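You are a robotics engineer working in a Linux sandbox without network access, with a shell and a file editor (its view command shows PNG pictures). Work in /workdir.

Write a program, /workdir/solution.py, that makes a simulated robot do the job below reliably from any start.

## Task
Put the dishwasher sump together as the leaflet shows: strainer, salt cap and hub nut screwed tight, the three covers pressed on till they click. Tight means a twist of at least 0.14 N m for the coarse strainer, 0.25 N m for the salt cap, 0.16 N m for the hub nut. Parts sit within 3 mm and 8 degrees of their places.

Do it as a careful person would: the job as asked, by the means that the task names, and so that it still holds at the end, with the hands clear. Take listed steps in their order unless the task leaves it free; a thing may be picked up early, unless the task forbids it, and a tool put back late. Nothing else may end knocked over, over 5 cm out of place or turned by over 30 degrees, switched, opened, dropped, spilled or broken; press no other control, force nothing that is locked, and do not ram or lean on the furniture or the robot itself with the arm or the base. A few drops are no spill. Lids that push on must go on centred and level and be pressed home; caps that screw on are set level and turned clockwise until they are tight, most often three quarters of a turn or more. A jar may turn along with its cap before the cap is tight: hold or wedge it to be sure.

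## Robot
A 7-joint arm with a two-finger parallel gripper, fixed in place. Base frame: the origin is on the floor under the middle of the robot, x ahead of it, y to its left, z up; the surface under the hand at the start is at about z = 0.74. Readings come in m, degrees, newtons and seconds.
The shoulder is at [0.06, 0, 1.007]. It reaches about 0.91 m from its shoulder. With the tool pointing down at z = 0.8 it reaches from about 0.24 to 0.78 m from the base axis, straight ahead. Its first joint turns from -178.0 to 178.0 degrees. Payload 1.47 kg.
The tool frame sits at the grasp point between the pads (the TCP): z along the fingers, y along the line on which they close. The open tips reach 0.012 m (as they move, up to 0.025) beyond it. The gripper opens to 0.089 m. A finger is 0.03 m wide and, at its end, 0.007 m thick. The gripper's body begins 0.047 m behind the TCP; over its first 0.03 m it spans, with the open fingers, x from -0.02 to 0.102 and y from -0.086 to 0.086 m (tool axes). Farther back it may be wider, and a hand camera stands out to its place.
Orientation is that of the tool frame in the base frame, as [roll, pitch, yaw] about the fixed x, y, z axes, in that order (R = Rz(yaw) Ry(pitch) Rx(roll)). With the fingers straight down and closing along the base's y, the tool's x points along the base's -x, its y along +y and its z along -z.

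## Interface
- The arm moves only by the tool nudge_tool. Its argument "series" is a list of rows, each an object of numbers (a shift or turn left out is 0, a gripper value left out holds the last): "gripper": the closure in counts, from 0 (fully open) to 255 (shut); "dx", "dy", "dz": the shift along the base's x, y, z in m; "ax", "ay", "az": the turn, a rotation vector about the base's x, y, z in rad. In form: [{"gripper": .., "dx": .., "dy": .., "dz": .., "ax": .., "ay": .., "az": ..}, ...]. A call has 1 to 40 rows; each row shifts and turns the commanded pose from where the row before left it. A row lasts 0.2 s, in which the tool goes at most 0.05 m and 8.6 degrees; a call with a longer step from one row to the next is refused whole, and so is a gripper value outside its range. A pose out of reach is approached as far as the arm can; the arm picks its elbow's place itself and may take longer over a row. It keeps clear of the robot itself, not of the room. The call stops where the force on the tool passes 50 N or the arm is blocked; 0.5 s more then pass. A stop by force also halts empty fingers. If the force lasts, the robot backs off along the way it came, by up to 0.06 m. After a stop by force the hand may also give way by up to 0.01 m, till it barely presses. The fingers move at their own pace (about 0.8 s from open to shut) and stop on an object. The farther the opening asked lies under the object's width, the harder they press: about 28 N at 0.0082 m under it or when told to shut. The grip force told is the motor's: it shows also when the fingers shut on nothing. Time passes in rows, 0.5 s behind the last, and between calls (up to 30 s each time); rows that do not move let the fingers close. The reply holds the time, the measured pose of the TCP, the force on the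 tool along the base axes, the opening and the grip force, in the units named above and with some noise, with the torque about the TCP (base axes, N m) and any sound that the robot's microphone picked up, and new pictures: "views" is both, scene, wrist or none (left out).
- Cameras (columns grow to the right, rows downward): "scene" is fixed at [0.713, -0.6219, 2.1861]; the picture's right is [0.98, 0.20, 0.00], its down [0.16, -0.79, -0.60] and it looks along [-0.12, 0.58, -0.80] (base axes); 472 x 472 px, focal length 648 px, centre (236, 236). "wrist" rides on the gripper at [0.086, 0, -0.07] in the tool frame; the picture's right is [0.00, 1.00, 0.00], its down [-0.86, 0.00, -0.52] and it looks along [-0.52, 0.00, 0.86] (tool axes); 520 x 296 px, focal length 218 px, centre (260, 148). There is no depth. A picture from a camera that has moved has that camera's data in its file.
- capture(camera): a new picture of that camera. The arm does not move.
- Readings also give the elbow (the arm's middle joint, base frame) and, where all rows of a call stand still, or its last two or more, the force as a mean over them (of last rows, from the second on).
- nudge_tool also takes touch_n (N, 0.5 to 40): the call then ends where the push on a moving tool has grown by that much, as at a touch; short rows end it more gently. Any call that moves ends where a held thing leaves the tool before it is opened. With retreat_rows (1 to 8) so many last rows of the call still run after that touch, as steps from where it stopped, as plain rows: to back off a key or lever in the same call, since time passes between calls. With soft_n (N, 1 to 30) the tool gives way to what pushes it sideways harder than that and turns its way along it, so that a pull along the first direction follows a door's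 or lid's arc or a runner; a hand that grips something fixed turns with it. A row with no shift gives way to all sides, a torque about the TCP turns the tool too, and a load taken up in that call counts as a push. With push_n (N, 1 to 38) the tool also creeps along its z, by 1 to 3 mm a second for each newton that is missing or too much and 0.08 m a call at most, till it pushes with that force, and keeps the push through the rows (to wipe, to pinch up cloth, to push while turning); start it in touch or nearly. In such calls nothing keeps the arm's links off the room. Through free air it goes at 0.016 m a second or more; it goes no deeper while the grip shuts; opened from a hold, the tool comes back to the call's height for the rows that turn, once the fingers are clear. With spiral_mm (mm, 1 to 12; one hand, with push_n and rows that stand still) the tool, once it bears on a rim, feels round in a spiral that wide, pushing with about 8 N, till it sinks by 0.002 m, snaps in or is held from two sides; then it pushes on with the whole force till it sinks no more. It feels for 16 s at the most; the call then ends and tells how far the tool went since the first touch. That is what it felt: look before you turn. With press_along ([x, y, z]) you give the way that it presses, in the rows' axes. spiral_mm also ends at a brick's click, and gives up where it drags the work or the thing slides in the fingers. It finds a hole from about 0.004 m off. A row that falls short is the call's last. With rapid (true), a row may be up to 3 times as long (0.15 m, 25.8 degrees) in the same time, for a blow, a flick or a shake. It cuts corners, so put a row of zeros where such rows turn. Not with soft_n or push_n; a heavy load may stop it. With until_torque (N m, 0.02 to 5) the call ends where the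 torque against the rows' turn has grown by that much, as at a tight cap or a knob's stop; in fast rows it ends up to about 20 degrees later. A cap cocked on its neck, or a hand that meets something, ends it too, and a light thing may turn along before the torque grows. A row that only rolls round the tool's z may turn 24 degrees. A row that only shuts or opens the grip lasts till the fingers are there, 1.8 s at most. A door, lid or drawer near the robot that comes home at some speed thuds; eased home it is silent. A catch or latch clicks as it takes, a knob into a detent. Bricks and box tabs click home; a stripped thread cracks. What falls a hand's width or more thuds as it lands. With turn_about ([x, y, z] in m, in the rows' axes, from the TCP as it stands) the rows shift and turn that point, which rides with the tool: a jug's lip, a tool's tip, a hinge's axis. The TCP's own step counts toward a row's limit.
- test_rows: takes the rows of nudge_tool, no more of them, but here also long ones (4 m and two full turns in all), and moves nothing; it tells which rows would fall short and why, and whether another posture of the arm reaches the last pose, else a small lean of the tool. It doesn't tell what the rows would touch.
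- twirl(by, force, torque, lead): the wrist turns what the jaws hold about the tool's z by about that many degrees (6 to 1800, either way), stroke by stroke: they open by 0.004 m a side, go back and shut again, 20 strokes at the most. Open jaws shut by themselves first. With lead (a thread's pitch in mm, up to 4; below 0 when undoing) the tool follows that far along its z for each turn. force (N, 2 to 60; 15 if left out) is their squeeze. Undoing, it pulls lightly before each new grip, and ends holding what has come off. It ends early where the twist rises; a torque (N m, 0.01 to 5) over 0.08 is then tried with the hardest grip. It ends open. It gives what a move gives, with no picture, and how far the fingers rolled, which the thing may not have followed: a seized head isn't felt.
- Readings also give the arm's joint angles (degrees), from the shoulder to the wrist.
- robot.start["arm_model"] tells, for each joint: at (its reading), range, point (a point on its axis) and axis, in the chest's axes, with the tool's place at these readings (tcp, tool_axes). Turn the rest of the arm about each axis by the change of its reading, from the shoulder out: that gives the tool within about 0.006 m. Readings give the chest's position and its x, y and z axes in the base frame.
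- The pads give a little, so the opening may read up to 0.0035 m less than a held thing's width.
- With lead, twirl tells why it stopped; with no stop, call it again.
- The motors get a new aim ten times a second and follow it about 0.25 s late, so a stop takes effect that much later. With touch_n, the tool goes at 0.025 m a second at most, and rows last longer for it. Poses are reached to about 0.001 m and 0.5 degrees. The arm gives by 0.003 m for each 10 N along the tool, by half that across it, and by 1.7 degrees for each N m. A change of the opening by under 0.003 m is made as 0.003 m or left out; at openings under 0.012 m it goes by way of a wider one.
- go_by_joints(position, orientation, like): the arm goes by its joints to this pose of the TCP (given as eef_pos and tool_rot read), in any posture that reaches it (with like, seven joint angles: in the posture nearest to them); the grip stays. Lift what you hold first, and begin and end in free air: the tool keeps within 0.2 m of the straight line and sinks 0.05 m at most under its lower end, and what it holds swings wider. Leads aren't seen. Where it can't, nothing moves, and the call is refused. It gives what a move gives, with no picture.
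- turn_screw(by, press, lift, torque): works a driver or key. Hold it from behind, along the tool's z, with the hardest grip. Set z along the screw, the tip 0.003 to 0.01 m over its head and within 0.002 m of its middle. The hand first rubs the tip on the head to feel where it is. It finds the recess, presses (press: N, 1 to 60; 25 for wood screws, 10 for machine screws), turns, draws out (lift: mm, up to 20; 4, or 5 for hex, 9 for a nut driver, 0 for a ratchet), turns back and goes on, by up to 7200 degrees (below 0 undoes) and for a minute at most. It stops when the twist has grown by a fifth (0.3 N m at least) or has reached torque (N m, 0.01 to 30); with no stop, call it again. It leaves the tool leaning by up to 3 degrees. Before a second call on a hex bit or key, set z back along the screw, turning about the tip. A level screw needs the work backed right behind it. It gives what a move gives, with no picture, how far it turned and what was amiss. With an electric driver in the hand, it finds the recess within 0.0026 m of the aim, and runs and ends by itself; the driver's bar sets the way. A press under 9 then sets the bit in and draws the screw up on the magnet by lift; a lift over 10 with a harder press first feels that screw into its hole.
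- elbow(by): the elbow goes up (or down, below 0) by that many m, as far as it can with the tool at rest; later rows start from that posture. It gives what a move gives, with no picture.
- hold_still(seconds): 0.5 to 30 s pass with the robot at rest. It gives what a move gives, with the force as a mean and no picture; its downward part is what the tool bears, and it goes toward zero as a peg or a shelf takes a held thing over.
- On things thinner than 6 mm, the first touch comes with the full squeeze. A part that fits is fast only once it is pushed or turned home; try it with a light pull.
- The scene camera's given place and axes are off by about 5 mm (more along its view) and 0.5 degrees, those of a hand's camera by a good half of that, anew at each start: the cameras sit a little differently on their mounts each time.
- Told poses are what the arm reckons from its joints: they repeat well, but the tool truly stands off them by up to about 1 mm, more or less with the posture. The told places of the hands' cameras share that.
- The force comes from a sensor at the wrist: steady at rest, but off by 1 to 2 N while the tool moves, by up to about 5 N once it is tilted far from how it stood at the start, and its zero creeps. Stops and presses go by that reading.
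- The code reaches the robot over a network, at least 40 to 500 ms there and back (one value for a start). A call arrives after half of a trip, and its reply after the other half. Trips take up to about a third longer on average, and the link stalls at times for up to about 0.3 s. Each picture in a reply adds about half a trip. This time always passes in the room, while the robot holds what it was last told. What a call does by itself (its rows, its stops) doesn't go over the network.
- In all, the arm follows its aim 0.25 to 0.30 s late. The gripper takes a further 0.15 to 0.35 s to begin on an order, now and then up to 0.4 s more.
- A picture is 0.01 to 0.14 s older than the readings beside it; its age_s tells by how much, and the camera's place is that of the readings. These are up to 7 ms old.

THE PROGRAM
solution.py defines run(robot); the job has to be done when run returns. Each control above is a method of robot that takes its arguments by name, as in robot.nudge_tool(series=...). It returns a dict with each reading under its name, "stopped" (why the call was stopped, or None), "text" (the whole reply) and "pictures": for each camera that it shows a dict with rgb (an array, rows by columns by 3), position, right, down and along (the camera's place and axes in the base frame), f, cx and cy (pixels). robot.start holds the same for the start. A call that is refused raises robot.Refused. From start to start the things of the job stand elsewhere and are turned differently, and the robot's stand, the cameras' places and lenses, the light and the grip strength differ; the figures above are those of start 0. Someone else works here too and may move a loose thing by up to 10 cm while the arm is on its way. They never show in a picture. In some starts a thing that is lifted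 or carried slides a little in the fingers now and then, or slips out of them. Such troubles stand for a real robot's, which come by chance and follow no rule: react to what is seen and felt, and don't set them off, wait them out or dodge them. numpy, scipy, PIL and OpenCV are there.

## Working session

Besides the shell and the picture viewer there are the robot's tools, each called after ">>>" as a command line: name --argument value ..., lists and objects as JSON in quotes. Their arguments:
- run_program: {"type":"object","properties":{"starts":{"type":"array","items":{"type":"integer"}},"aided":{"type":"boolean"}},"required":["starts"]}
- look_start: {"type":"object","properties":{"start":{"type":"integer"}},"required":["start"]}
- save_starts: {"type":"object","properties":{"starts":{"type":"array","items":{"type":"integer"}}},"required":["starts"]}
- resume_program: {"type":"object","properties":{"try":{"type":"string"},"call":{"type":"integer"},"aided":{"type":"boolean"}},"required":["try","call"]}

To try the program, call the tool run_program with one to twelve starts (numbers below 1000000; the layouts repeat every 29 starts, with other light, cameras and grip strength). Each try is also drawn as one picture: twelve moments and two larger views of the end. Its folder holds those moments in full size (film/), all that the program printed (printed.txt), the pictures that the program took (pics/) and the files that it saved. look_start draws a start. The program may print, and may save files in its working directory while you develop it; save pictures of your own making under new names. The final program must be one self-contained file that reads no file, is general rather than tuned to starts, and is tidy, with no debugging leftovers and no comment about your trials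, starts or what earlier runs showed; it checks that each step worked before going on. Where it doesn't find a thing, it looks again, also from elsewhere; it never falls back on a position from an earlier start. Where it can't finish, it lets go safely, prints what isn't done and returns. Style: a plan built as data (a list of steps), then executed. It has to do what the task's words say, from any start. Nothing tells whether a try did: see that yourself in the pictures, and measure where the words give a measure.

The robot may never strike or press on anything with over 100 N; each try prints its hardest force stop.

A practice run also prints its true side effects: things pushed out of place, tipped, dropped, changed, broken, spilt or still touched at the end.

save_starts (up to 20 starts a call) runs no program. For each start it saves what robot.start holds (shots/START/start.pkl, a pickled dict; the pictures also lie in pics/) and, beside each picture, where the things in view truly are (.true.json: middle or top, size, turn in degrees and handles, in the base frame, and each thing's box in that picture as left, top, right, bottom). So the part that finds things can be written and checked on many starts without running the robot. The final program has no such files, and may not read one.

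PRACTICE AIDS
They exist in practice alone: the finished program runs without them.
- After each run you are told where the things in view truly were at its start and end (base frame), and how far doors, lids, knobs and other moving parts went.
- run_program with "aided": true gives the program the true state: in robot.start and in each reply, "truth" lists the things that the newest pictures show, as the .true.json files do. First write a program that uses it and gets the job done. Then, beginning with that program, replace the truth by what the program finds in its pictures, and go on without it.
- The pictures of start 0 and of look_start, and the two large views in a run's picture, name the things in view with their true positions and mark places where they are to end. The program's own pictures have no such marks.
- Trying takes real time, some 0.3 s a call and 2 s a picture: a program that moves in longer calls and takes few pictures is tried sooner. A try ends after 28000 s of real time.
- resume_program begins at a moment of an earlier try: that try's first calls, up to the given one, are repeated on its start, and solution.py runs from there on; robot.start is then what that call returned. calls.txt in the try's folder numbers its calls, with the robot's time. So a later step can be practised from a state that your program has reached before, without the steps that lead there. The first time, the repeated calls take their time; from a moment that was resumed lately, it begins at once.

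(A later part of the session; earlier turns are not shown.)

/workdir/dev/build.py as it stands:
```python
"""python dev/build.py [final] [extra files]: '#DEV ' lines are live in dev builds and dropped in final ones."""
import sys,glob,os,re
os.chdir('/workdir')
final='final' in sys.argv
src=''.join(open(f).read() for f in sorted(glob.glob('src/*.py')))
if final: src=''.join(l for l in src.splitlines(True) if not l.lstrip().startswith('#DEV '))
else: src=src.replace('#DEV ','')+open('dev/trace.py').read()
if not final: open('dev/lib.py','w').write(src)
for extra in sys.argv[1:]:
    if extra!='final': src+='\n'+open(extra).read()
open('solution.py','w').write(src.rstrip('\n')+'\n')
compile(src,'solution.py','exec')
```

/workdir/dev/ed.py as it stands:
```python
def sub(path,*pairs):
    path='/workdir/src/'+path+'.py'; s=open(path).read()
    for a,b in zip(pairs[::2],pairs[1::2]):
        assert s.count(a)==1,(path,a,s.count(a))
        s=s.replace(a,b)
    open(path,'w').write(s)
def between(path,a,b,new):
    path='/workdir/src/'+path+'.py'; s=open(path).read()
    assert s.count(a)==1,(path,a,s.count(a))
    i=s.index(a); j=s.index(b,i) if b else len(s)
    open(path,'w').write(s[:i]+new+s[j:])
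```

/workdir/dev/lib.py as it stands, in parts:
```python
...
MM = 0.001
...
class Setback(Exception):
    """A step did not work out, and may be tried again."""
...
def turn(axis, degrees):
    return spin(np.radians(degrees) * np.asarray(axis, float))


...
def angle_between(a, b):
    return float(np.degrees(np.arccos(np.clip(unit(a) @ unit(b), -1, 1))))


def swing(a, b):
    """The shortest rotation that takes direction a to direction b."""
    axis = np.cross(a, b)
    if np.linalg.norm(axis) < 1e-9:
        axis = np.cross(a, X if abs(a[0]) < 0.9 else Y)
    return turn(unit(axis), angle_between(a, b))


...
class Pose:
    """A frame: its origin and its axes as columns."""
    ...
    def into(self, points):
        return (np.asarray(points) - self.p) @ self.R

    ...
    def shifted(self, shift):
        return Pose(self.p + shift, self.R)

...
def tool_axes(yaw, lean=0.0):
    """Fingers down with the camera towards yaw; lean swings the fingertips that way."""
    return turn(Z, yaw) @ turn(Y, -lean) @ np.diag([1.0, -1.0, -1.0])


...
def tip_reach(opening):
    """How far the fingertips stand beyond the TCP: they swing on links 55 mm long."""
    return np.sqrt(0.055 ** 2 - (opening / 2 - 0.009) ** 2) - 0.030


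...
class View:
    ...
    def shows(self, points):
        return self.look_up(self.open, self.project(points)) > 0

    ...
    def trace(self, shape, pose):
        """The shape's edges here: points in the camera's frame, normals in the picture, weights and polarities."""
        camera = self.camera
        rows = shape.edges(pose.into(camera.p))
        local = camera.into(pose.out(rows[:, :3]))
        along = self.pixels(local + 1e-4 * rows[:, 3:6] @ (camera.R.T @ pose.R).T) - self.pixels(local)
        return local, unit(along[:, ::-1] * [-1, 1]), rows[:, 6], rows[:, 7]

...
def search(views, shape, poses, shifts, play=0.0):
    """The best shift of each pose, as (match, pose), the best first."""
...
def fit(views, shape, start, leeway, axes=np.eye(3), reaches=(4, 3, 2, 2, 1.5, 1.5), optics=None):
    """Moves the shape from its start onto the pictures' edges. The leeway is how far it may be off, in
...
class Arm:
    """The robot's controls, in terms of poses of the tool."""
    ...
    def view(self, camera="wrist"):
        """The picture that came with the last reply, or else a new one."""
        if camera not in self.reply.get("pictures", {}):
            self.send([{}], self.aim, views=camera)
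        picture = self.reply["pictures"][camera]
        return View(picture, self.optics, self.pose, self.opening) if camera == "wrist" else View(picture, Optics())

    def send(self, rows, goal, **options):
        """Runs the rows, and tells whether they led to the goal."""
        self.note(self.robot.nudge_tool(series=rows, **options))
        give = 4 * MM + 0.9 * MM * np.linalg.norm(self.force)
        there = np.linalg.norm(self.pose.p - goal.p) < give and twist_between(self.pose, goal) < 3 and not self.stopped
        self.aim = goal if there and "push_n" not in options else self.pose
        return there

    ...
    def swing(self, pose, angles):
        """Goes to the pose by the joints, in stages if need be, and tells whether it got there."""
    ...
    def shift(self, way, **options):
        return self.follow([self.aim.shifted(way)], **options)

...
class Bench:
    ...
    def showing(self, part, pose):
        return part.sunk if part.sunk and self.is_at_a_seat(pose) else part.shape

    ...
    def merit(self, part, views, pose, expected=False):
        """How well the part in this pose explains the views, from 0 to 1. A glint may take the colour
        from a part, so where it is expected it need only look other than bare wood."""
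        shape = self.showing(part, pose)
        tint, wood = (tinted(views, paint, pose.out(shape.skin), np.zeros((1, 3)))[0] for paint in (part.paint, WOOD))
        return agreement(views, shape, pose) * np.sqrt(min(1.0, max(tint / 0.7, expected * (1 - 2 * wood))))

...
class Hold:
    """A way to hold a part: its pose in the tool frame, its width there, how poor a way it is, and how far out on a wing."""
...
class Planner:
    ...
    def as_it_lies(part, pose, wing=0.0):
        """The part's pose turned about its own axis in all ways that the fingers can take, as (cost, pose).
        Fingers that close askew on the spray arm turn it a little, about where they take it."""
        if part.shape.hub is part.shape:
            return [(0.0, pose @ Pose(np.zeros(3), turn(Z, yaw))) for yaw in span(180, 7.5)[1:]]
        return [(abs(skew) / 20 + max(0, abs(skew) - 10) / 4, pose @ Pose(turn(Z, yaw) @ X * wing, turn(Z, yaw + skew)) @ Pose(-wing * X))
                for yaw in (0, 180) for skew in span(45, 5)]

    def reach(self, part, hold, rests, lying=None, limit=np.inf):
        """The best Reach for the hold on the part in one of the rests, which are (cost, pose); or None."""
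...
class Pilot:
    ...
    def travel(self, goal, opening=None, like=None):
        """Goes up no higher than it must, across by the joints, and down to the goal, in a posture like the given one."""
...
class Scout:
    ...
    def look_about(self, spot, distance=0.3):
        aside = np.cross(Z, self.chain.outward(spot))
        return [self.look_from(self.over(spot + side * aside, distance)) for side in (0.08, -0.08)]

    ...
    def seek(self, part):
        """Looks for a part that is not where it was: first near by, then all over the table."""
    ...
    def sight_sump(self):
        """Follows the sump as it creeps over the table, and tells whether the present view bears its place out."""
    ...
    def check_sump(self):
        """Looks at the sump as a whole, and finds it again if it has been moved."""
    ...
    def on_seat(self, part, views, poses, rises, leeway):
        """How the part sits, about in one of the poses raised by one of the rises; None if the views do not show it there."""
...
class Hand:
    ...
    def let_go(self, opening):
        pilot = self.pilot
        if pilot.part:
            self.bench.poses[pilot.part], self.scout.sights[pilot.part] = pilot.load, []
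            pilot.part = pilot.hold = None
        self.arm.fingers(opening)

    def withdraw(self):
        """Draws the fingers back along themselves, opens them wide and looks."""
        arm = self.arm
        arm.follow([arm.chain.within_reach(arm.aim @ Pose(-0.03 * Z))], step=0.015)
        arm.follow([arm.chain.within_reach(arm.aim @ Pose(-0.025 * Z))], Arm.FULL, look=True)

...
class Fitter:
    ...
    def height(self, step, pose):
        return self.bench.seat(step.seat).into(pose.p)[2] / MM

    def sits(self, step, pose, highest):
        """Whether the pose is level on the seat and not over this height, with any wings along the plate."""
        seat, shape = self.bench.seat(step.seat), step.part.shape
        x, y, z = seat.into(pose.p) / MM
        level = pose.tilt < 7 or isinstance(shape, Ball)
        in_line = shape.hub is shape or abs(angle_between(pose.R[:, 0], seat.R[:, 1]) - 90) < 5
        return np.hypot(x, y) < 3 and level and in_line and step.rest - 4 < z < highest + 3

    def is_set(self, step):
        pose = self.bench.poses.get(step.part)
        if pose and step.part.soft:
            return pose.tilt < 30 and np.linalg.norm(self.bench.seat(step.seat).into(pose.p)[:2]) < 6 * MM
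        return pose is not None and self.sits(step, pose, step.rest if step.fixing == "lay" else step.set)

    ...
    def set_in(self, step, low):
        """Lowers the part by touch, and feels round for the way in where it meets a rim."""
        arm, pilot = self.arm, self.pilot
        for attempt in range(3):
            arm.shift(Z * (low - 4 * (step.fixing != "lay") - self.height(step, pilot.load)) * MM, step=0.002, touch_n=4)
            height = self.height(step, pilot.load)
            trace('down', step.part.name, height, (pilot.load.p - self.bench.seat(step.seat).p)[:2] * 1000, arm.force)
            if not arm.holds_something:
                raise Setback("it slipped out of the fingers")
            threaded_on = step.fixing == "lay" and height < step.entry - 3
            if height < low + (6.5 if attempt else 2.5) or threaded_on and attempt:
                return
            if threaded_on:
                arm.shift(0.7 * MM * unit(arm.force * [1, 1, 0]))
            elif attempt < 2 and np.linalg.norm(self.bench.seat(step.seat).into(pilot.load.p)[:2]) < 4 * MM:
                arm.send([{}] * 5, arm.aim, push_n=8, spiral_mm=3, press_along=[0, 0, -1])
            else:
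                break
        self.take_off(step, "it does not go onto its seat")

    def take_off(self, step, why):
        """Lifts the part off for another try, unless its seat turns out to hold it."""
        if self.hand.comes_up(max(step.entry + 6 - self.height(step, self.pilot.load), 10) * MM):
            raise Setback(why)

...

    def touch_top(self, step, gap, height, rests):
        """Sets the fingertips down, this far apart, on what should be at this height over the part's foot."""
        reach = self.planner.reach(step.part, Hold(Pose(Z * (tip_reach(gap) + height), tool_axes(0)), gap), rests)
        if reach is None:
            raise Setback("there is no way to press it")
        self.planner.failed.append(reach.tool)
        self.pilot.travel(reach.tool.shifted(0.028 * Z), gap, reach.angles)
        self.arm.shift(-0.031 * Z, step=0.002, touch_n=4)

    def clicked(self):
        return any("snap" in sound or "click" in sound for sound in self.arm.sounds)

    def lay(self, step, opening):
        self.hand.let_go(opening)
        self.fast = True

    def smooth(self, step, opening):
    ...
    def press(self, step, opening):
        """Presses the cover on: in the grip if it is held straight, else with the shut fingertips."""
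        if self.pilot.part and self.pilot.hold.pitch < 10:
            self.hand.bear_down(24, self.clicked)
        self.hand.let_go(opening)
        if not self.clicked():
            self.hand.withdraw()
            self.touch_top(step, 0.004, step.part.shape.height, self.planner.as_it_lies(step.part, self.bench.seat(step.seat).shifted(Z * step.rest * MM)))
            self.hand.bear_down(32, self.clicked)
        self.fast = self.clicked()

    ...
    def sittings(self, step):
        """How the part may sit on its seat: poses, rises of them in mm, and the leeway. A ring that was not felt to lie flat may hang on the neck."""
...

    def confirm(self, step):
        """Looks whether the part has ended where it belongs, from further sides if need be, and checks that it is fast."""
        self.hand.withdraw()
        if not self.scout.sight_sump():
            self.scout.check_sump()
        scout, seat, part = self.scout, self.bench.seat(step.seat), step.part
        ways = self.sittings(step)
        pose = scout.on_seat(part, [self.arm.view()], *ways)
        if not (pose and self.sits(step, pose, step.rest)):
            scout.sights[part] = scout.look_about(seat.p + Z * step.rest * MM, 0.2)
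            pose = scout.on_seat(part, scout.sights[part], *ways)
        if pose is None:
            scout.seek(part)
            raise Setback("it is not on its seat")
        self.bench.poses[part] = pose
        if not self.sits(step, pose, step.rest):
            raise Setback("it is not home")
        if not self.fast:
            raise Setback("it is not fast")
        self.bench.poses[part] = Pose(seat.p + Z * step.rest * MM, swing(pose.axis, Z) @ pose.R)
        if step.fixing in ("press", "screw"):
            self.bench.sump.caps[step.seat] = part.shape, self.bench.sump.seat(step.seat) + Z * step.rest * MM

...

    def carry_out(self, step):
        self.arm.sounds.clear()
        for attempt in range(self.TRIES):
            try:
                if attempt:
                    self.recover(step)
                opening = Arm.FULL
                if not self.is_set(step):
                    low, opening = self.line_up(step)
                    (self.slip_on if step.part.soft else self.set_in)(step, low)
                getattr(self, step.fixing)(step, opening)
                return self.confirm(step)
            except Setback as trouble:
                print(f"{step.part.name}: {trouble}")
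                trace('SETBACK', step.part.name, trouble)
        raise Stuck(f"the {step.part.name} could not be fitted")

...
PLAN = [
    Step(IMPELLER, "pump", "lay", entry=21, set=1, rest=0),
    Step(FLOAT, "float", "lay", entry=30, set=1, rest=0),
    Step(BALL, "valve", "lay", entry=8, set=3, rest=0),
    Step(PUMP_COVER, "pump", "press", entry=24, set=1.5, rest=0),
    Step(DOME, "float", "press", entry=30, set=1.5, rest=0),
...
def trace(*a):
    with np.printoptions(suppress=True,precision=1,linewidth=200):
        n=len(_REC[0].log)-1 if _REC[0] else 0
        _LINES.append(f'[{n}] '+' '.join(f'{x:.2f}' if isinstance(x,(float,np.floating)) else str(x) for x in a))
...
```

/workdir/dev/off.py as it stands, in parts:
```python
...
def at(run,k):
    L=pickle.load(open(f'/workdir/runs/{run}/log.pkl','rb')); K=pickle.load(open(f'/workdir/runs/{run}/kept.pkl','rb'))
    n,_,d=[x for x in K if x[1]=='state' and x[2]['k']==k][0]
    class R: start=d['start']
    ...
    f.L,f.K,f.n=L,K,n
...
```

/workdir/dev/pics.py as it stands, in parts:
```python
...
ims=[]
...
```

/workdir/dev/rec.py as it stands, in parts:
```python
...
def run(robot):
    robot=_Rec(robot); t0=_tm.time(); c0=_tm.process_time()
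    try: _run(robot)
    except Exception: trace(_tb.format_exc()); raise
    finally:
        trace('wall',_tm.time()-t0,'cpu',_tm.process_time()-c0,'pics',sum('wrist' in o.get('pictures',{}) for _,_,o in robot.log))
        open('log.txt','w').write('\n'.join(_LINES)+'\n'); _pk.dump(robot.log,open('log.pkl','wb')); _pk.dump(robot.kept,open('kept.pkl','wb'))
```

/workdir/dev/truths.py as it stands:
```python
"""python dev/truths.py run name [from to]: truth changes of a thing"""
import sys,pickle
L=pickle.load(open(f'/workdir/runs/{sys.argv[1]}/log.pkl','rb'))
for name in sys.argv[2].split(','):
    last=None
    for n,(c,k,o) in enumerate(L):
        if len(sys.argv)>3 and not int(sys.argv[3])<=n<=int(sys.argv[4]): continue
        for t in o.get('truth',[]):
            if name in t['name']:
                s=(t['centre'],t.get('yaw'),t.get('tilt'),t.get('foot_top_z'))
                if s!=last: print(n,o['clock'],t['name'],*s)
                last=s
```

```bash
cd /workdir; cat src/j_scout.py
```

```text
# ------------------------------------------------------------------ looking

class Scout:
    """Looks for the things and keeps the bench up to date."""
    STATIONS = [(0.2, -0.15), (0.42, -0.15), (0.44, 0.07), (0.24, 0.07), (-0.24, 0.07), (-0.46, 0.07), (-0.44, -0.15), (-0.2, -0.15)]
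    PLAIN, SURE, LIKELY = 0.55, 0.42, 0.33

    def __init__(self, arm, bench, pilot):
        self.arm, self.chain, self.bench, self.pilot = arm, arm.chain, bench, pilot
        self.sights, self.doubted = {}, set()

    def over(self, point, distance=0.32):
        return self.arm.gazing(point, distance, self.chain.bearing(point), 31)

    def look_from(self, pose):
        self.pilot.travel(pose, None if self.pilot.part else 0.004)
        return self.arm.view()

    def find_sump(self):
        """Tries the places that the scene picture suggests, and then all round."""
        arm, bench = self.arm, self.bench
        guesses = plate_guesses(arm.view("scene"), self.chain)
        around = [self.chain.shoulder * [1, 1, 0] + turn(Z, bearing) @ [0.5, 0, TABLE + Sump.PLATE] for bearing in (0, 30, 60, 90, -30, -60, -90)]
        arm.shift(Z * max(0, 1.03 - arm.pose.p[2]), opening=0.004)
        for guess in guesses + around:
            station = self.over(guess)
            angles = self.chain.solve(station)
            if angles is not None and arm.swing(station, angles) and (pose := sump_in(arm.view(), bench.sump, guess)):
                bench.sump_pose, bench.leaflet = pose, pose @ Pose(0.17 * Y)
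                return
        raise Stuck("the sump is nowhere to be seen")

    def calibrate(self):
        """Learns the hand camera's colour cast and true seat from the sump."""
        arm, bench, view = self.arm, self.bench, self.arm.view()
        plate = bench.sump_pose.out(grid(span(0.14, 0.01), span(0.095, 0.01), [Sump.PLATE]))
        arm.optics.grey = np.median(view.look_up(view.rgb, view.project(plate))[view.shows(plate)], 0)
        views, middle = [arm.view()], bench.sump_pose.out([0, -0.01, 0.04])
        for aside in (-115, 0, 115):
            views.append(self.look_from(arm.gazing(middle, 0.26, self.chain.bearing(middle) + aside, 8 if aside else 15, 10)))
            start = Pose(np.array([*bench.sump_pose.p[:2], TABLE]), bench.sump_pose.R)
            bench.sump_pose = fit(views, bench.sump, start, (10, 10, 0.3, 0, 0, 5), reaches=(6, 5, 4, 3, 3, 2, 2, 1.5, 1.5), optics=arm.optics)
        #DEV trace('sump', bench.sump_pose.p * 1000, heading(bench.sump_pose.R[:, 0]), arm.optics.seat.p * 1000)
        return views

    def survey(self, parts):
        """Finds the sump, the boards, the leaflet and the parts."""
        bench = self.bench
        #DEV if RESUME: return
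        self.find_sump()
        views = self.calibrate() + self.look_all_over()
        bench.boards, bench.leaflet = boards_in(views, bench.sump_pose), leaflet_in(views, bench.sump_pose)
        if not bench.boards:
            raise Stuck("the boards with the parts are nowhere to be seen")
        table = self.whole_table()
        for part in sorted(parts, key=lambda part: -np.hypot(*part.paint.rich)):
            self.pick_out(part, views, table[~bench.on_plate(table)])

    def look_all_over(self):
        return [self.look_from(self.over(self.bench.sump_pose.out([x, y, 0]))) for x, y in self.STATIONS]

    def look_about(self, spot, distance=0.3):
        aside = np.cross(Z, self.chain.outward(spot))
        return [self.look_from(self.over(spot + side * aside, distance)) for side in (0.08, -0.08)]

    def whole_table(self):
        return self.bench.sump_pose.out(grid(span(0.68, 0.004), span(0.28, 0.004) + 0.02, [0.0]))

    def pick_out(self, part, views, points):
        """Notes where the views show the part, and tells whether they do."""
        merit, pose = self.bench.locate(part, views, points, 0.004)
        #DEV trace('seen', part.name, merit, pose and pose.p * 1000, pose and pose.tilt)
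        if merit > self.SURE:
            self.bench.poses[part], self.sights[part] = pose, facing(views, pose.p, 3)
        return merit > self.SURE

    def is_still_there(self, part, view):
        """Checks the part's pose against a new picture, and refines it. A poor match is not trusted before a second look."""
        old = self.bench.poses[part]
        merit, pose = self.bench.refined(part, [view], old, expected=True)
        #DEV trace('close look', part.name, merit, (pose.p - old.p) * 1000, pose.tilt, old.tilt)
        if merit < self.LIKELY or np.linalg.norm((pose.out(part.shape.middle) - old.out(part.shape.middle)) * [1, 1, 0.6]) > 4 * MM:
            self.bench.misses.append((part, old.p))
            return False
        if merit < self.PLAIN and part not in self.doubted:
            self.doubted.add(part)
            return False
        if pose.tilt > 1 or old.tilt > 1:
            pose = self.bench.refined(part, [view] * 2 + self.sights.get(part, []), old, expected=True)[1]
        self.bench.poses[part] = pose
        return True

    def seek(self, part):
        """Looks for a part that is not where it was: first near by, then all over the table."""
        old = self.bench.poses.pop(part, None)
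        if old is not None:
            spot = np.array([*old.p[:2], TABLE])
            views = [self.arm.view()] + self.look_about(spot)
            self.bench.follow_boards(views)
            if self.pick_out(part, views, spot + flat_grid(0.16, 0.004)):
                return
        if not self.pick_out(part, self.look_about(self.bench.sump_pose.p) + self.look_all_over(), self.whole_table()):
            raise Setback("it is not to be seen")

    def gauge(self, carried=False):
        """Measures how the held part sits in the hand, and tells whether it has slid there on the way."""
        pilot, view = self.pilot, self.arm.view()
        shape, tool, load = pilot.part.shape, view.tool, pilot.load
        if shape.hub is not shape:
            load = search([view], shape, [load @ Pose(np.zeros(3), turn(Z, yaw)) for yaw in span(36, 1.5)], np.zeros((1, 3)), 0.5 * MM)[0][1]
        leeway = (0.5, 0.3, 1, 3, 3, 0) if pilot.part.soft else (0.3, 0.3, 1, 0, 1, 3) if carried else (1.5, 0.3, 0.4, 0, 1, 3)
        pose = fit([view], shape, load, leeway, tool.R, reaches=(5, 4, 3, 2, 1.5, 1.5))
        #DEV first = pose
        if carried:
            pads = tool @ Pose(Z * (tip_reach(pilot.hold.width) - 0.008))
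            turned = [pads @ Pose(np.zeros(3), turn(Y, pitch)) @ pads.inverse() @ load for pitch in span(30, 5)]
            ways, ends = [(0.0, pose)], [0 * Z, shape.height * Z]
            for sideways, play in ((0, 0.5), (0.012, 3)):
                rough = search([view], shape, turned, grid(span(sideways, MM), [0], span(0.012, MM) + 0.004) @ tool.R.T, 0.5 * MM)
                fits = [fit([view], shape, way, (play, 0.3, 3, 0, 5, 5), tool.R) for _, way in rough[:3]]
                ways += [(0.08, way) for way in fits if np.linalg.norm(view.project(way.out(ends)) - view.project(pose.out(ends)), axis=1).max() > 2]
            doubts = [doubt + abs((way.out(shape.middle) - load.out(shape.middle)) @ tool.R[:, 0]) / 0.025 + angle_between(way.axis, load.axis) / 125
                      - agreement([view], shape, way) for doubt, way in ways]
            pose = ways[np.argmin(doubts)][1]
        slid = np.linalg.norm(pose.p - load.p) > 3 * MM or angle_between(pose.axis, load.axis) > 8
        #DEV trace('gauge', pilot.part.name, agreement([view], shape, pose), tool.into(pose.p) * 1000 - pilot.hold.pose.p * 1000, np.degrees(rotation_vector((tool.inverse() @ pose).R @ pilot.hold.pose.R.T)), 'other' * (pose is not first), 'SLID' * bool(slid))
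        #DEV keep('gauge', name=pilot.part.name, before=pilot.load, after=first, other=pose)
        pilot.hold = replace(pilot.hold, pose=tool.inverse() @ pose)
        return slid

    def clear_view(self):
        """The present view, without what the tower and the loose parts hide of the sump."""
        bench, pilot, view = self.bench, self.pilot, self.arm.view()
        caps = [shape for shape, _ in bench.sump.caps.values()]
        in_the_way = [(part.shape, pose) for part, pose in bench.poses.items() if part.shape not in caps]
        in_the_way += [(bench.sump.posts[-1][1], bench.seat("tower"))] + ([(pilot.part.shape, pilot.load)] if pilot.part else [])
        for shape, pose in in_the_way:
            if view.camera.into(pose.out(shape.middle))[2] > 0.03:
                view.cover(pose.out(shape.hull))
        return view

    def sight_sump(self):
        """Follows the sump as it creeps over the table, and tells whether the present view bears its place out."""
        bench, view = self.bench, self.clear_view()
        fits = [fit([view], bench.sump, bench.sump_pose, (1.5, 1.5, 0, 0, 0, 0.5), reaches=reaches) for reaches in ((2, 1.5, 1.5), (7, 6, 4, 3, 2, 1.5, 1.5))]
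        merit, pose = max(((agreement([view], bench.sump, pose, 0.1), pose) for pose in fits), key=lambda item: item[0])
        #DEV trace('sump now', merit, (pose.p - bench.sump_pose.p) * 1000, wrap(heading(pose.R[:, 0]) - heading(bench.sump_pose.R[:, 0])))
        #DEV keep('sump', before=bench.sump_pose, after=pose)
        if merit > self.SURE:
            bench.move_sump(pose)
        return merit > self.SURE

    def check_sump(self):
        """Looks at the sump as a whole, and finds it again if it has been moved."""
        bench = self.bench
        for spot in ([0, -0.04, 0], [0.15, -0.04, 0], [-0.15, -0.04, 0]):
            self.pilot.travel(self.over(bench.sump_pose.out(spot), 0.32))
            if self.sight_sump():
                return
            if pose := sump_in(self.arm.view(), bench.sump, bench.sump_pose.p):
                bench.move_sump(Pose(np.array([*pose.p[:2], TABLE]), pose.R))
        if not self.sight_sump():
            raise Setback("the sump is not to be seen")

    def on_seat(self, part, views, poses, rises, leeway):
        """How the part sits, about in one of the poses raised by one of the rises; None if the views do not show it there."""
        shape = self.bench.showing(part, poses[0])
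        _, pose = search(views, shape, poses, rises[:, None] * Z * MM, 0.3 * MM)[0]
        pose = fit(views, shape, pose, leeway)
        #DEV trace('ON SEAT', part.name, self.bench.merit(part, views, pose, True), self.bench.merit(part, views, pose), (pose.p - poses[0].p) * 1000, pose.tilt)
        return pose if self.bench.merit(part, views, pose, expected=True) > self.LIKELY else None
```

```bash
cd /workdir; python dev/truths.py 039_start105 "bearing" 274 300 | cut -c1-200; grep -h "down bearing\|down spray\|down thrust" runs/03[0-9]_*/log.txt | awk '{print $3, $5}' | sort | uniq -c | awk '{printf "%s %s; ", $2, $3}'; python dev/pics.py 039_start105 284,291,293,295 2 2
```

```text
274 761.5 bearing ring [0.688, 0.037, 0.763] -46.0 0 [0.761, 0.766]
280 775.6 bearing ring [0.688, 0.038, 0.764] -46.0 1 [0.761, 0.766]
281 778.2 bearing ring [0.687, 0.038, 0.78] -46.0 1 [0.777, 0.782]
282 780.9 bearing ring [0.687, 0.038, 0.926] -46.0 1 [0.923, 0.929]
283 783.4 bearing ring [0.575, 0.365, 0.924] -8.0 1 [0.921, 0.927]
284 785.8 bearing ring [0.574, 0.367, 0.901] -8.0 1 [0.898, 0.904]
285 788.3 bearing ring [0.572, 0.366, 0.89] -8.0 1 [0.887, 0.893]
286 791.4 bearing ring [0.572, 0.366, 0.872] -8.0 1 [0.869, 0.874]
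287 792.9 bearing ring [0.573, 0.366, 0.872] -8.0 1 [0.869, 0.874]
288 794.4 bearing ring [0.573, 0.366, 0.871] -8.0 1 [0.869, 0.874]
289 796.2 bearing ring [0.573, 0.364, 0.866] -5.0 24 [0.855, 0.878]
bearing 63.74; bearing 63.80; bearing 63.98; bearing 64.02; bearing 64.17; bearing 64.20; bearing 64.23; bearing 64.24; bearing 64.25; bearing 64.34; bearing 64.39; bearing 64.44; bearing 64.64; bearing 87.21; bearing 87.71; bearing 87.97; bearing 88.07; bearing 88.12; bearing 88.20; bearing 88.27; bearing 88.28; bearing 88.46; bearing 88.55; bearing 88.56; bearing 88.92; bearing 88.95; bearing 89.63; bearing 89.74; spray 68.84; spray 69.16; spray 69.23; spray 69.42; spray 69.64; spray 69.65; spray 69.66; spray 69.95; spray 70.00; spray 70.06; spray 70.22; spray 70.28; spray 70.31; spray 71.21; spray 74.73; spray 74.83; spray 79.88; spray 85.54; spray 86.73; spray 88.33; spray 88.38; spray 88.75; spray 89.08; spray 89.50; spray 90.06; spray 90.38; thrust 93.33; thrust 94.12; thrust 94.35; thrust 94.41; thrust 94.64; thrust 94.67; thrust 94.69; thrust 94.71; thrust 94.73; thrust 94.74; thrust 94.78; thrust 94.86; thrust 94.90; thrust 94.96; thrust 94.98; thrust 95.00; thrust 95.15; 4
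```

```bash
cd /workdir; cat src/g_world.py
```

```text
# ------------------------------------------------------------------ what is where

class Bench:
    """The things on the table, as far as they are known."""
    PEG, ASLANT = 0.009, 18

    def __init__(self, sump, sump_pose=None, boards=(), leaflet=None):
        self.sump, self.sump_pose, self.boards, self.leaflet = sump, sump_pose, boards, leaflet
        self.poses, self.misses = {}, []

    def seat(self, name):
        return self.sump_pose @ Pose(self.sump.seat(name))

    def is_at_a_seat(self, pose):
        return pose.tilt < 9 and any(np.hypot(*self.seat(name).into(pose.p)[:2]) < 4 * MM for name in Sump.SEATS)

    def off_peg(self, pose):
        """The level way from the seal's peg to the pose."""
        ways = [(pose.p - place.out([*Board.PEGS[0][:2], 0] * np.array(MM))) * [1, 1, 0] for board, place in self.boards if len(board.knobs) > 1]
        return ways[0] if ways else X

    def is_round_peg(self, pose):
        at_its_height = abs(pose.p[2] - TABLE - Board.THICK - self.PEG) < 2 * MM
        return pose.tilt < 12 and np.linalg.norm(self.off_peg(pose)) < (0.04 if at_its_height else 0.012)

    def showing(self, part, pose):
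        return part.sunk if part.sunk and self.is_at_a_seat(pose) else part.shape

    def to_surfaces(self, points):
        """How far the points are from the table, the boards and the sump."""
        d = np.minimum(points[..., 2] - TABLE, self.sump.distance(self.sump_pose.into(points)))
        for board, pose in self.boards:
            d = np.minimum(d, board.distance(pose.into(points)))
        return d

    def to_things(self, points, but=None):
        """How far the points are from the leaflet and from all parts but one."""
        d = Leaflet().distance(self.leaflet.into(points)) - 3 * MM
        low, high = points.reshape(-1, 3).min(0), points.reshape(-1, 3).max(0)
        for part, pose in self.poses.items():
            if part is not but and box_distance(pose.out(part.shape.middle), low, high) < part.shape.extent + 0.08:
                d = np.minimum(d, part.shape.distance(pose.into(points)))
        return d

    def room(self, balls, but=None):
        """The least gap between the balls (x, y, z, radius) and anything."""
        return (np.minimum(self.to_surfaces(balls[..., :3]), self.to_things(balls[..., :3], but)) - balls[..., 3]).min(-1)

    def off_board(self, points):
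        """The level way from the nearest board to each point."""
        ways = []
        for _, board in self.boards:
            local = board.into(points) * [1, 1, 0]
            ways.append((local - np.clip(local, [-Board.HALF[0], -Board.HALF[1], 0], [*Board.HALF, 0])) @ board.R.T)
        return np.take_along_axis(np.array(ways), np.linalg.norm(ways, axis=-1).argmin(0)[None, ..., None], 0)[0]

    def on_plate(self, points):
        return (np.abs(self.sump_pose.into(points)[..., :2]) < Sump.HALF).all(-1)

    def is_on_table(self, points):
        return self.sump_pose.into(points)[..., 1] > -0.2

    def ground(self, points):
        return TABLE + np.maximum(Board.THICK * (np.abs(self.off_board(points)).sum(-1) == 0), Sump.PLATE * self.on_plate(points))

    def standing(self, shape, points):
        """How the shape stands with its foot over each point: flat, or propped on a board's edge. Gives the
        foot's place and the tilt as a rotation vector."""
        way = self.off_board(points)
        gap, tilt = np.linalg.norm(way, axis=1), 0.3
        for _ in range(3):
            tilt = np.arcsin(Board.THICK / np.maximum(shape.foot + gap / np.cos(tilt), 1.4 * Board.THICK))
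        tilt *= (gap > 0) & (gap < shape.foot - MM) & ~self.on_plate(points)
        return np.column_stack([points[:, :2], self.ground(points) + shape.foot * np.sin(tilt)]), np.cross(Z, unit(way)) * tilt[:, None]

    def settled(self, shape, pose):
        """The pose, raised or lowered till the shape rests on the table or a board."""
        hull = pose.out(shape.hull)
        return pose.shifted(Z * (self.ground(hull) - hull[:, 2]).max())

    def free_spots(self, part):
        """Places on the boards where the part can be put down, each with how far it is from the next thing."""
        spots = np.vstack([pose.out(flat_grid(0.12, 0.02) + Z * Board.THICK) for _, pose in self.boards])
        rim = spots[:, None] + np.vstack([ring_edges(share * (part.shape.hub.extent + 0.008), 0.006)[:, :3] for share in (0.5, 1)])
        level = (self.to_surfaces(rim) > 0.0055).all(1) & (self.ground(rim) == TABLE + Board.THICK).all(1)
        room = self.to_things(rim, part).min(1)
        return spots[level & (room > 0.005)], room[level & (room > 0.005)]

    def merit(self, part, views, pose, expected=False):
        """How well the part in this pose explains the views, from 0 to 1. A glint may take the colour
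        from a part, so where it is expected it need only look other than bare wood."""
        shape = self.showing(part, pose)
        tint, wood = (tinted(views, paint, pose.out(shape.skin), np.zeros((1, 3)))[0] for paint in (part.paint, WOOD))
        return agreement(views, shape, pose) * np.sqrt(min(1.0, max(tint / 0.7, expected * (1 - 2 * wood))))

    def has_room(self, part, pose):
        hull = pose.out(part.shape.hull)
        return self.to_surfaces(hull).min() > -MM and self.to_things(hull, part).min() > 4 * MM

    def clashes(self, part, pose):
        """Whether the part would stand in the wall of a collar."""
        return (self.sump.distance(self.sump_pose.into(pose.out(part.shape.hull) + MM * Z)) < -0.3 * MM).mean() > 0.03

    def refined(self, part, views, pose, expected=False):
        """The resting pose near this one that fits the views best, as (merit, pose)."""
        shape, views = self.showing(part, pose), facing(views, pose.out(part.shape.middle), 5)
        if expected and self.is_at_a_seat(pose):
            pose = fit(views, shape, pose, (2, 2, 1, 3, 3, 5))
            return self.merit(part, views, pose, expected), pose
        free = fit(views, shape, pose, (5, 5, 3, 7, 7, 5))
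        middle, level = free.out(shape.middle), swing(free.axis, Z) @ free.R
        floors = [TABLE, TABLE + Board.THICK, TABLE + Sump.PLATE] + [TABLE + Board.THICK + self.PEG] * shape.thin
        poses = [fit(views, shape, Pose(np.array([*middle[:2], floor]), level), (5, 5, 0.2, 0, 0, 5), reaches=(3, 2, 1.5, 1.5))
                 for floor in floors if free.tilt < max(9, shape.least_tilt) and abs(middle[2] - shape.middle[2] - floor) < 5.5 * MM]
        found = [(self.merit(part, views, flat, expected), flat) for flat in poses]
        if free.tilt > shape.least_tilt or not found:
            afloat = abs(self.settled(shape, free).p[2] - free.p[2]) > 6 * MM
            found.append((self.merit(part, views, free, expected) - 0.03 - 0.1 * afloat, free))
        merit, pose = max(found, key=lambda item: item[0])
        if part.soft and 12 <= pose.tilt < 25 and np.linalg.norm(self.off_peg(pose)) < 0.03:
            pose = self.settled(shape, Pose(pose.p, turn(unit(np.cross(Z, pose.axis)), self.ASLANT - pose.tilt) @ pose.R))
        return merit, pose

    def spots(self, part, views, points, step):
        """Rough poses of the part standing over the points, the likeliest first."""
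        shape = part.shape
        feet, tilts = self.standing(shape, points)
        if shape.thin:
            pegs = feet[feet[:, 2] == TABLE + Board.THICK] + Z * self.PEG
            feet, tilts = np.vstack([feet, pegs]), np.vstack([tilts, 0 * pegs])
        free = self.to_things(feet + shape.middle, part) > min(0.5 * shape.radius, shape.height)
        feet, tilts = feet[free], tilts[free]
        _, group = np.unique(np.column_stack([np.floor(feet[:, :2] / 0.06), self.on_plate(feet), np.round(tilts / 0.17)]), axis=0, return_inverse=True)
        found = []
        for k in range(group.max(initial=-1) + 1):
            pose = Pose(feet[group == k].mean(0), spin(tilts[group == k].mean(0)))
            shifts, near = feet[group == k] - pose.p, facing(views, pose.p, 4)
            tint = tinted(near, part.paint, pose.out(shape.hub.skin), shifts)
            if tint.max() > 0.25:
                shifts, tint = shifts[tint > 0.25], np.minimum(tint[tint > 0.25], 0.7)
                score = match(near, shape.hub, pose, shifts, step / 3) + 0.6 * tint
                found.append((score.max(), pose.shifted(shifts[score.argmax()])))
        best = []
        for _, pose in sorted(found, key=lambda item: -item[0]):
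            if all(np.linalg.norm(pose.p - other.p) > 8 * MM for other in best):
                best.append(pose)
        return best

    def other_ways(self, part, views, pose, step):
        """Rough poses of the part at this spot that are not plain standing: turned, leaning or toppled."""
        shape, views = part.shape, facing(views, pose.p, 4)
        if shape.hub is not shape:
            poses = [Pose(pose.p, turn(Z, yaw) @ turn(Y, slope) @ turn(X, roll)) for yaw in range(0, 180, 3) for slope, roll in ((0, 0), (6, 0), (-6, 0))]
            return [pose for _, pose in search(views, shape, poses, grid(span(0.004, 0.002), span(0.004, 0.002), span(0.004, 0.004)), step / 3)[:3]]
        middle, found = pose.out(shape.middle), []
        for tilt in shape.topples() + [self.ASLANT] * (shape.least_tilt < self.ASLANT):
            turns = [turn(Z, yaw) @ turn(Y, tilt) for yaw in range(0, 360 if tilt < 180 else 1, 12)]
            poses = [self.settled(shape, Pose(middle - R @ shape.middle, R)) for R in turns]
            found += search(views, shape, poses, grid(span(0.021, step), span(0.021, step), np.array([-0.008, -0.004, 0]) + 0.004 * (tilt < 45)), step / 3)[:2]
        return [pose for _, pose in found]

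    def locate(self, part, views, points, step):
        """The part's likeliest pose over the points, as (merit, pose)."""
        spots = self.spots(part, views, points, step)
        found = [self.refined(part, views, pose) for pose in spots[:6] if part.shape.hub is part.shape]
        for spot in spots[:6 if part.shape.hub is not part.shape else 2]:
            if all(merit < 0.8 for merit, _ in found):
                found += [(merit - 0.05, pose) for merit, pose in (self.refined(part, views, way) for way in self.other_ways(part, views, spot, step))]
        misses = [place for missed, place in self.misses if missed is part]
        found = [(merit - 0.25 * self.clashes(part, pose) - 0.15 * sum(np.linalg.norm(pose.p - place) < 0.012 for place in misses), pose) for merit, pose in found]
        return max(found, key=lambda item: item[0], default=(0.0, None))

    def carry(self, old, new, half):
        """Notes that the parts on a plate of this size have gone along with it."""
        self.poses.update({part: new @ old.inverse() @ pose for part, pose in self.poses.items() if (np.abs(old.into(pose.p)[:2]) < half).all()})

    def move_sump(self, pose):
        self.carry(self.sump_pose, pose, Sump.HALF)
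        self.sump_pose = pose

    def follow_boards(self, views):
        """Notes where the views show a board to have been pushed to."""
        for k, (board, old) in enumerate(self.boards):
            near = [view for view in views if view.shows(old.out(board.edges(old.p)[:, :3])).mean() > 0.5]
            if near:
                pose = board_near(near, board, old)
                #DEV trace('board', board_merit(near, board, old), board_merit(near, board, pose), (pose.p - old.p) * 1000, twist_between(pose, old))
                if board_merit(near, board, pose) > board_merit(near, board, old) + 0.1 + np.linalg.norm(pose.p - old.p) / 0.1:
                    self.carry(old, pose, Board.HALF)
                    self.boards[k] = board, pose
```

```bash
cd /workdir; python - <<'E'
import glob,re,collections,numpy as np
D=collections.defaultdict(list)
for f in glob.glob('runs/03[79]_*/log.txt'):
    for l in open(f):
        m=re.search(r'ON SEAT ([a-z ]+) ([\d.]+) ([\d.]+) \[(.*)\] ([\d.]+)',l)
        if m: D[m[1]].append((float(m[2]),float(m[3])))
for k,v in D.items():
    v=np.array(v); print(k,len(v),'exp',np.sort(v[:,0])[[0,1,2,len(v)//2]],'plain',np.sort(v[:,1])[[0,1,2,len(v)//2]])
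E
cat dev/off.py; cat dev/ed.py
```

```text
pump impeller 19 exp [0.61 0.61 0.62 0.68] plain [0.55 0.6  0.61 0.66]
flood float 19 exp [0.73 0.74 0.74 0.78] plain [0.66 0.7  0.71 0.77]
valve ball 19 exp [0.87 0.9  0.9  0.95] plain [0.87 0.9  0.9  0.95]
pump cover 19 exp [0.66 0.68 0.69 0.77] plain [0.66 0.68 0.69 0.77]
float dome 18 exp [0.68 0.78 0.78 0.85] plain [0.19 0.21 0.29 0.36]
valve cap 18 exp [0.79 0.79 0.8  0.84] plain [0.79 0.79 0.8  0.84]
salt cap seal 18 exp [0.61 0.61 0.63 0.65] plain [0.61 0.61 0.63 0.65]
mesh filter 18 exp [0.65 0.66 0.67 0.7 ] plain [0.65 0.66 0.67 0.7 ]
salt cap 17 exp [0.72 0.73 0.75 0.79] plain [0.66 0.72 0.72 0.76]
coarse strainer 17 exp [0.65 0.65 0.67 0.71] plain [0.65 0.65 0.67 0.71]
bearing ring 17 exp [0.53 0.55 0.67 0.74] plain [0.47 0.53 0.65 0.71]
spray arm 15 exp [0.65 0.7  0.7  0.73] plain [0.65 0.66 0.7  0.73]
thrust washer 15 exp [0.73 0.74 0.75 0.76] plain [0.46 0.49 0.49 0.69]
hub nut 15 exp [0.81 0.84 0.85 0.88] plain [0.81 0.84 0.85 0.88]
"""offline fitter at a checkpoint: f=at(run,step)"""
import sys;sys.path.insert(0,'/workdir/dev')
from t1 import *
import lib,base64
def at(run,k):
    L=pickle.load(open(f'/workdir/runs/{run}/log.pkl','rb')); K=pickle.load(open(f'/workdir/runs/{run}/kept.pkl','rb'))
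    n,_,d=[x for x in K if x[1]=='state' and x[2]['k']==k][0]
    class R: start=d['start']
    f=Fitter(R); d=dict(d); d.pop('start'); lib.RESUME=base64.b64encode(pickle.dumps(d)); lib.resume(f); lib.RESUME=None
    f.L,f.K,f.n=L,K,n
    return f
BY={p.name:p for p in PARTS}
def sub(path,*pairs):
    path='/workdir/src/'+path+'.py'; s=open(path).read()
    for a,b in zip(pairs[::2],pairs[1::2]):
        assert s.count(a)==1,(path,a,s.count(a))
        s=s.replace(a,b)
    open(path,'w').write(s)
def between(path,a,b,new):
    path='/workdir/src/'+path+'.py'; s=open(path).read()
    assert s.count(a)==1,(path,a,s.count(a))
    i=s.index(a); j=s.index(b,i) if b else len(s)
    open(path,'w').write(s[:i]+new+s[j:])
```

```bash
cd /workdir; cat > dev/falsepos.py <<'E'
import sys;sys.path.insert(0,'/workdir/dev')
from off import *
import collections
D=collections.defaultdict(list)
for run in sys.argv[1:]:
    for k in range(1,14):
        f=at(run,k); st=PLAN[k]; part=st.part; v=f.arm.view(); f.fast=True
        seat=f.bench.seat(st.seat)
        if not v.shows(seat.p[None]+Z*st.rest*MM).all(): continue
        f.bench.poses[part]=seat
        poses,rises,leeway=f.sittings(st); shape=f.bench.showing(part,poses[0])
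        _,pose=search([v],shape,poses,rises[:,None]*Z*MM,0.3*MM)[0]; pose=fit([v],shape,pose,leeway)
        D[part.name].append((round(f.bench.merit(part,[v],pose,True),2),bool(f.sits(st,pose,st.rest))))
for k,v in D.items(): print(k,[f"{m}{'*'*s}" for m,s in sorted(v,reverse=True)])
E
python dev/falsepos.py 039_start{87,93,97,100,101,103} 2>&1 | tail -15
```

```text
Traceback (most recent call last):
  File "/workdir/dev/falsepos.py", line 7, in <module>
    f=at(run,k); st=PLAN[k]; part=st.part; v=f.arm.view(); f.fast=True
                                             ~~~~~~~~~~^^
  File "/workdir/dev/lib.py", line 711, in view
    self.send([{}], self.aim, views=camera)
    ~~~~~~~~~^^^^^^^^^^^^^^^^^^^^^^^^^^^^^^
  File "/workdir/dev/lib.py", line 717, in send
    self.note(self.robot.nudge_tool(series=rows, **options))
              ^^^^^^^^^^^^^^^^^^^^^
AttributeError: type object 'R' has no attribute 'nudge_tool'
```

```bash
cd /workdir; sed -i 's/f=at(run,k); st=PLAN\[k\]; part=st.part; v=f.arm.view(); f.fast=True/f=at(run,k); st=PLAN[k]; part=st.part; f.arm.note(f.L[f.n][2]); v=f.arm.view(); f.fast=True/' dev/falsepos.py; python dev/falsepos.py 039_start{87,93,97,100,101,103} 2>&1 | tail -15
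```

```text
flood float ['0.38']
valve ball ['0.47*', '0.43*', '0.4*', '0.37*', '0.37*', '0.32*']
pump cover ['0.32', '0.27', '0.16*']
float dome ['0.16*']
valve cap ['0.21*', '0.2*', '0.18', '0.15', '0.12', '0.1']
mesh filter ['0.37', '0.35*', '0.31*', '0.3*', '0.3', '0.2']
salt cap ['0.6*', '0.54*', '0.54*', '0.53*', '0.47*', '0.42*']
coarse strainer ['0.36*', '0.35*', '0.32*', '0.19*', '0.13', '0.1']
bearing ring ['0.26', '0.24*', '0.21', '0.2']
spray arm ['0.23', '0.22', '0.22', '0.18', '0.18', '0.15']
thrust washer ['0.37*', '0.35', '0.34*', '0.32', '0.3', '0.28']
hub nut ['0.26', '0.24*', '0.23*', '0.23', '0.18*', '0.18*']
salt cap seal ['0.25*', '0.24*', '0.23*', '0.21*', '0.19*']
```

```bash
cd /workdir; sed -i 's/D\[part.name\].append((round(f.bench.merit(part,\[v\],pose,True),2),bool/D[part.name].append(((round(f.bench.merit(part,[v],pose,True),2),round(f.bench.merit(part,[v],pose),2)),bool/; s/f"{m}{/f"{m[0]:.2f}\/{m[1]:.2f}{/; s/sorted(v,reverse=True)/sorted(v,reverse=True)[:4]/' dev/falsepos.py; python dev/falsepos.py 039_start{87,93,97,100,101,103,104} 037_start{65,70,66,82,61,63} 2>&1 | tail -15; grep -h "ON SEAT float dome" runs/03[5-9]*/log.txt | awk '{printf "%s/%s ", $6,$7}'
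```

```text
flood float ['0.38/0.00']
valve ball ['0.47/0.00*', '0.43/0.00*', '0.40/0.00*', '0.37/0.00*']
pump cover ['0.32/0.12', '0.27/0.17', '0.16/0.15*']
float dome ['0.16/0.09*']
valve cap ['0.32/0.00*', '0.23/0.00', '0.21/0.01', '0.21/0.00*']
mesh filter ['0.37/0.37', '0.35/0.35*', '0.35/0.35*', '0.31/0.31*']
salt cap ['0.60/0.15*', '0.58/0.13*', '0.56/0.12*', '0.55/0.13*']
coarse strainer ['0.36/0.03*', '0.35/0.03*', '0.34/0.03*', '0.32/0.05*']
bearing ring ['0.26/0.00', '0.24/0.11', '0.24/0.00*', '0.22/0.08*']
spray arm ['0.26/0.21', '0.25/0.21', '0.23/0.19', '0.23/0.19']
thrust washer ['0.43/0.00', '0.39/0.00*', '0.39/0.00', '0.38/0.00']
hub nut ['0.30/0.00', '0.26/0.00*', '0.26/0.00', '0.24/0.00*']
salt cap seal ['0.26/0.26*', '0.26/0.25*', '0.25/0.25*', '0.24/0.24*']
0.90/0.21 0.78/0.34 0.68/0.19 0.88/0.52 0.86/0.48 0.87/0.31 0.85/0.34 0.86/0.36 0.78/0.31 0.81/0.32 0.89/0.40 0.84/0.40 0.83/0.36 0.85/0.35 0.89/0.29 0.82/0.45 0.84/0.41 0.88/0.45 
```

```bash
cd /workdir; python - <<'E'
import sys; sys.path.insert(0,'dev')
from ed import *
between('j_scout','    def on_seat(',None,'''    def on_seat(self, part, views, felt, poses, rises, leeway):
        """How the part sits, about in one of the poses raised by one of the rises; None if the views do not show it there.
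        Unless it was felt to go home, its colour has to show as well."""
        shape = self.bench.showing(part, poses[0])
        _, pose = search(views, shape, poses, rises[:, None] * Z * MM, 0.3 * MM)[0]
        pose = fit(views, shape, pose, leeway)
        #DEV trace('ON SEAT', part.name, self.bench.merit(part, views, pose, True), self.bench.merit(part, views, pose), (pose.p - poses[0].p) * 1000, pose.tilt)
        return pose if np.mean([self.bench.merit(part, views, pose, expected) for expected in (True, felt)]) > self.SURE else None
''')
between('k_job','    def confirm(self, step):','    def carry_out(','''    def inspect(self, step):
        """Looks how the part sits on its seat, from further sides if need be; and where it is, if it is not there."""
        scout, part = self.scout, step.part
        if not scout.sight_sump():
            scout.check_sump()
        pose = scout.on_seat(part, [self.arm.view()], self.fast, *self.sittings(step))
        if not (pose and self.sits(step, pose, step.rest)):
            scout.sights[part] = scout.look_about(self.bench.seat(step.seat).p + Z * step.rest * MM, 0.2)
            pose = scout.on_seat(part, scout.sights[part], self.fast, *self.sittings(step))
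        if pose:
            self.bench.poses[part] = pose
        else:
            scout.seek(part)

    def confirm(self, step):
        """Checks that the part has ended where it belongs, and that it is fast."""
        self.hand.withdraw()
        self.inspect(step)
        part, pose = step.part, self.bench.poses[step.part]
        if not self.sits(step, pose, step.rest):
            raise Setback("it is not home")
        if not self.fast and step.fixing != "lay":
            raise Setback("it is not fast")
        self.bench.poses[part] = Pose(self.bench.seat(step.seat).p + Z * step.rest * MM, swing(pose.axis, Z) @ pose.R)
        if step.fixing in ("press", "screw"):
            self.bench.sump.caps[step.seat] = part.shape, self.bench.sump.seat(step.seat) + Z * step.rest * MM

    def recover(self, step):
        """After a setback: unless the part is still held, backs the hand out and looks where the part is."""
        arm = self.arm
        if not (self.pilot.part and arm.holds_something):
            self.hand.let_go(min(Arm.FULL, arm.opening + 0.014))
            self.hand.withdraw()
            if self.is_over_seat(step, self.bench.poses.get(step.part), 10):
                self.inspect(step)
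            else:
                self.scout.seek(step.part)

''')
sub('k_job','''        self.arm.sounds.clear()
        for attempt in range(self.TRIES):
            try:
                if attempt:
                    self.recover(step)
                opening = Arm.FULL
''','''        self.arm.sounds.clear()
        for attempt in range(self.TRIES):
            try:
                if attempt:
                    self.recover(step)
                self.fast, opening = False, Arm.FULL
''',
'''        self.hand.let_go(opening)
        self.fast = True
''','''        self.hand.let_go(opening)
''',
'''    def sits(self, step, pose, highest):
        """Whether the pose is level on the seat and not over this height, with any wings along the plate."""
        seat, shape = self.bench.seat(step.seat), step.part.shape
        x, y, z = seat.into(pose.p) / MM
        level = pose.tilt < 7 or isinstance(shape, Ball)
        in_line = shape.hub is shape or abs(angle_between(pose.R[:, 0], seat.R[:, 1]) - 90) < 5
        return np.hypot(x, y) < 3 and level and in_line and step.rest - 4 < z < highest + 3
''','''    def is_over_seat(self, step, pose, within):
        return pose is not None and np.linalg.norm(self.bench.seat(step.seat).into(pose.p)[:2]) < within * MM

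    def sits(self, step, pose, highest):
        """Whether the pose is level on the seat and not over this height, with any wings along the plate."""
        shape = step.part.shape
        level = pose.tilt < 7 or isinstance(shape, Ball)
        in_line = shape.hub is shape or abs(angle_between(pose.R[:, 0], self.bench.sump_pose.R[:, 1]) - 90) < 5
        return self.is_over_seat(step, pose, 3) and level and in_line and step.rest - 4 < self.height(step, pose) < highest + 3
''',
'''            return pose.tilt < 30 and np.linalg.norm(self.bench.seat(step.seat).into(pose.p)[:2]) < 6 * MM
''','''            return pose.tilt < 30 and self.is_over_seat(step, pose, 6)
''')
between('k_job','            threaded_on = step.fixing','    def take_off(','''            if height < low + (6.5 if attempt else 2.5):
                return
            if attempt == 2 or not self.is_over_seat(step, pilot.load, 4):
                break
            arm.send([{}] * 5, arm.aim, push_n=8, spiral_mm=3, press_along=[0, 0, -1])
        self.take_off(step, "it does not go onto its seat")

''')
between('k_job','    def touch_top(','    def clicked(','''    def touch_top(self, step, gap, height, rests, leans=(0,)):
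        """Sets the fingertips down, this far apart, on what should be at this height over the part's foot; their corners, if they lean."""
        for lean in leans:
            R = turn(Y, lean) @ tool_axes(0)
            tips = np.array([0.015 * np.sign(lean), 0, tip_reach(gap)])
            if reach := self.planner.reach(step.part, Hold(Pose(tips - height * R[:, 2], R), gap), rests):
                self.planner.failed.append(reach.tool)
                self.pilot.travel(reach.tool.shifted(0.028 * Z), gap, reach.angles)
                self.arm.shift(-0.031 * Z, step=0.002, touch_n=4)
                return
        raise Setback("there is no way to press it")

''')
sub('k_job','''            self.touch_top(step, 0.004, step.part.shape.height, self.planner.as_it_lies(step.part, self.bench.seat(step.seat).shifted(Z * step.rest * MM)))
''','''            rests = self.planner.as_it_lies(step.part, self.bench.seat(step.seat).shifted(Z * step.rest * MM))
            self.touch_top(step, 0.004, step.part.shape.height, rests, leans=(0, 10, -10, 20, -20, 35, -35))
''')
E
python - <<'E'
s=open('/workdir/dev/rec.py').read()
s=s.replace("'pics',sum(","'MB',__import__('resource').getrusage(0).ru_maxrss/1024,'pics',sum(")
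open('/workdir/dev/rec.py','w').write(s)
E
python dev/resume.py 039_start105 10 13
```

```text
call 274
```

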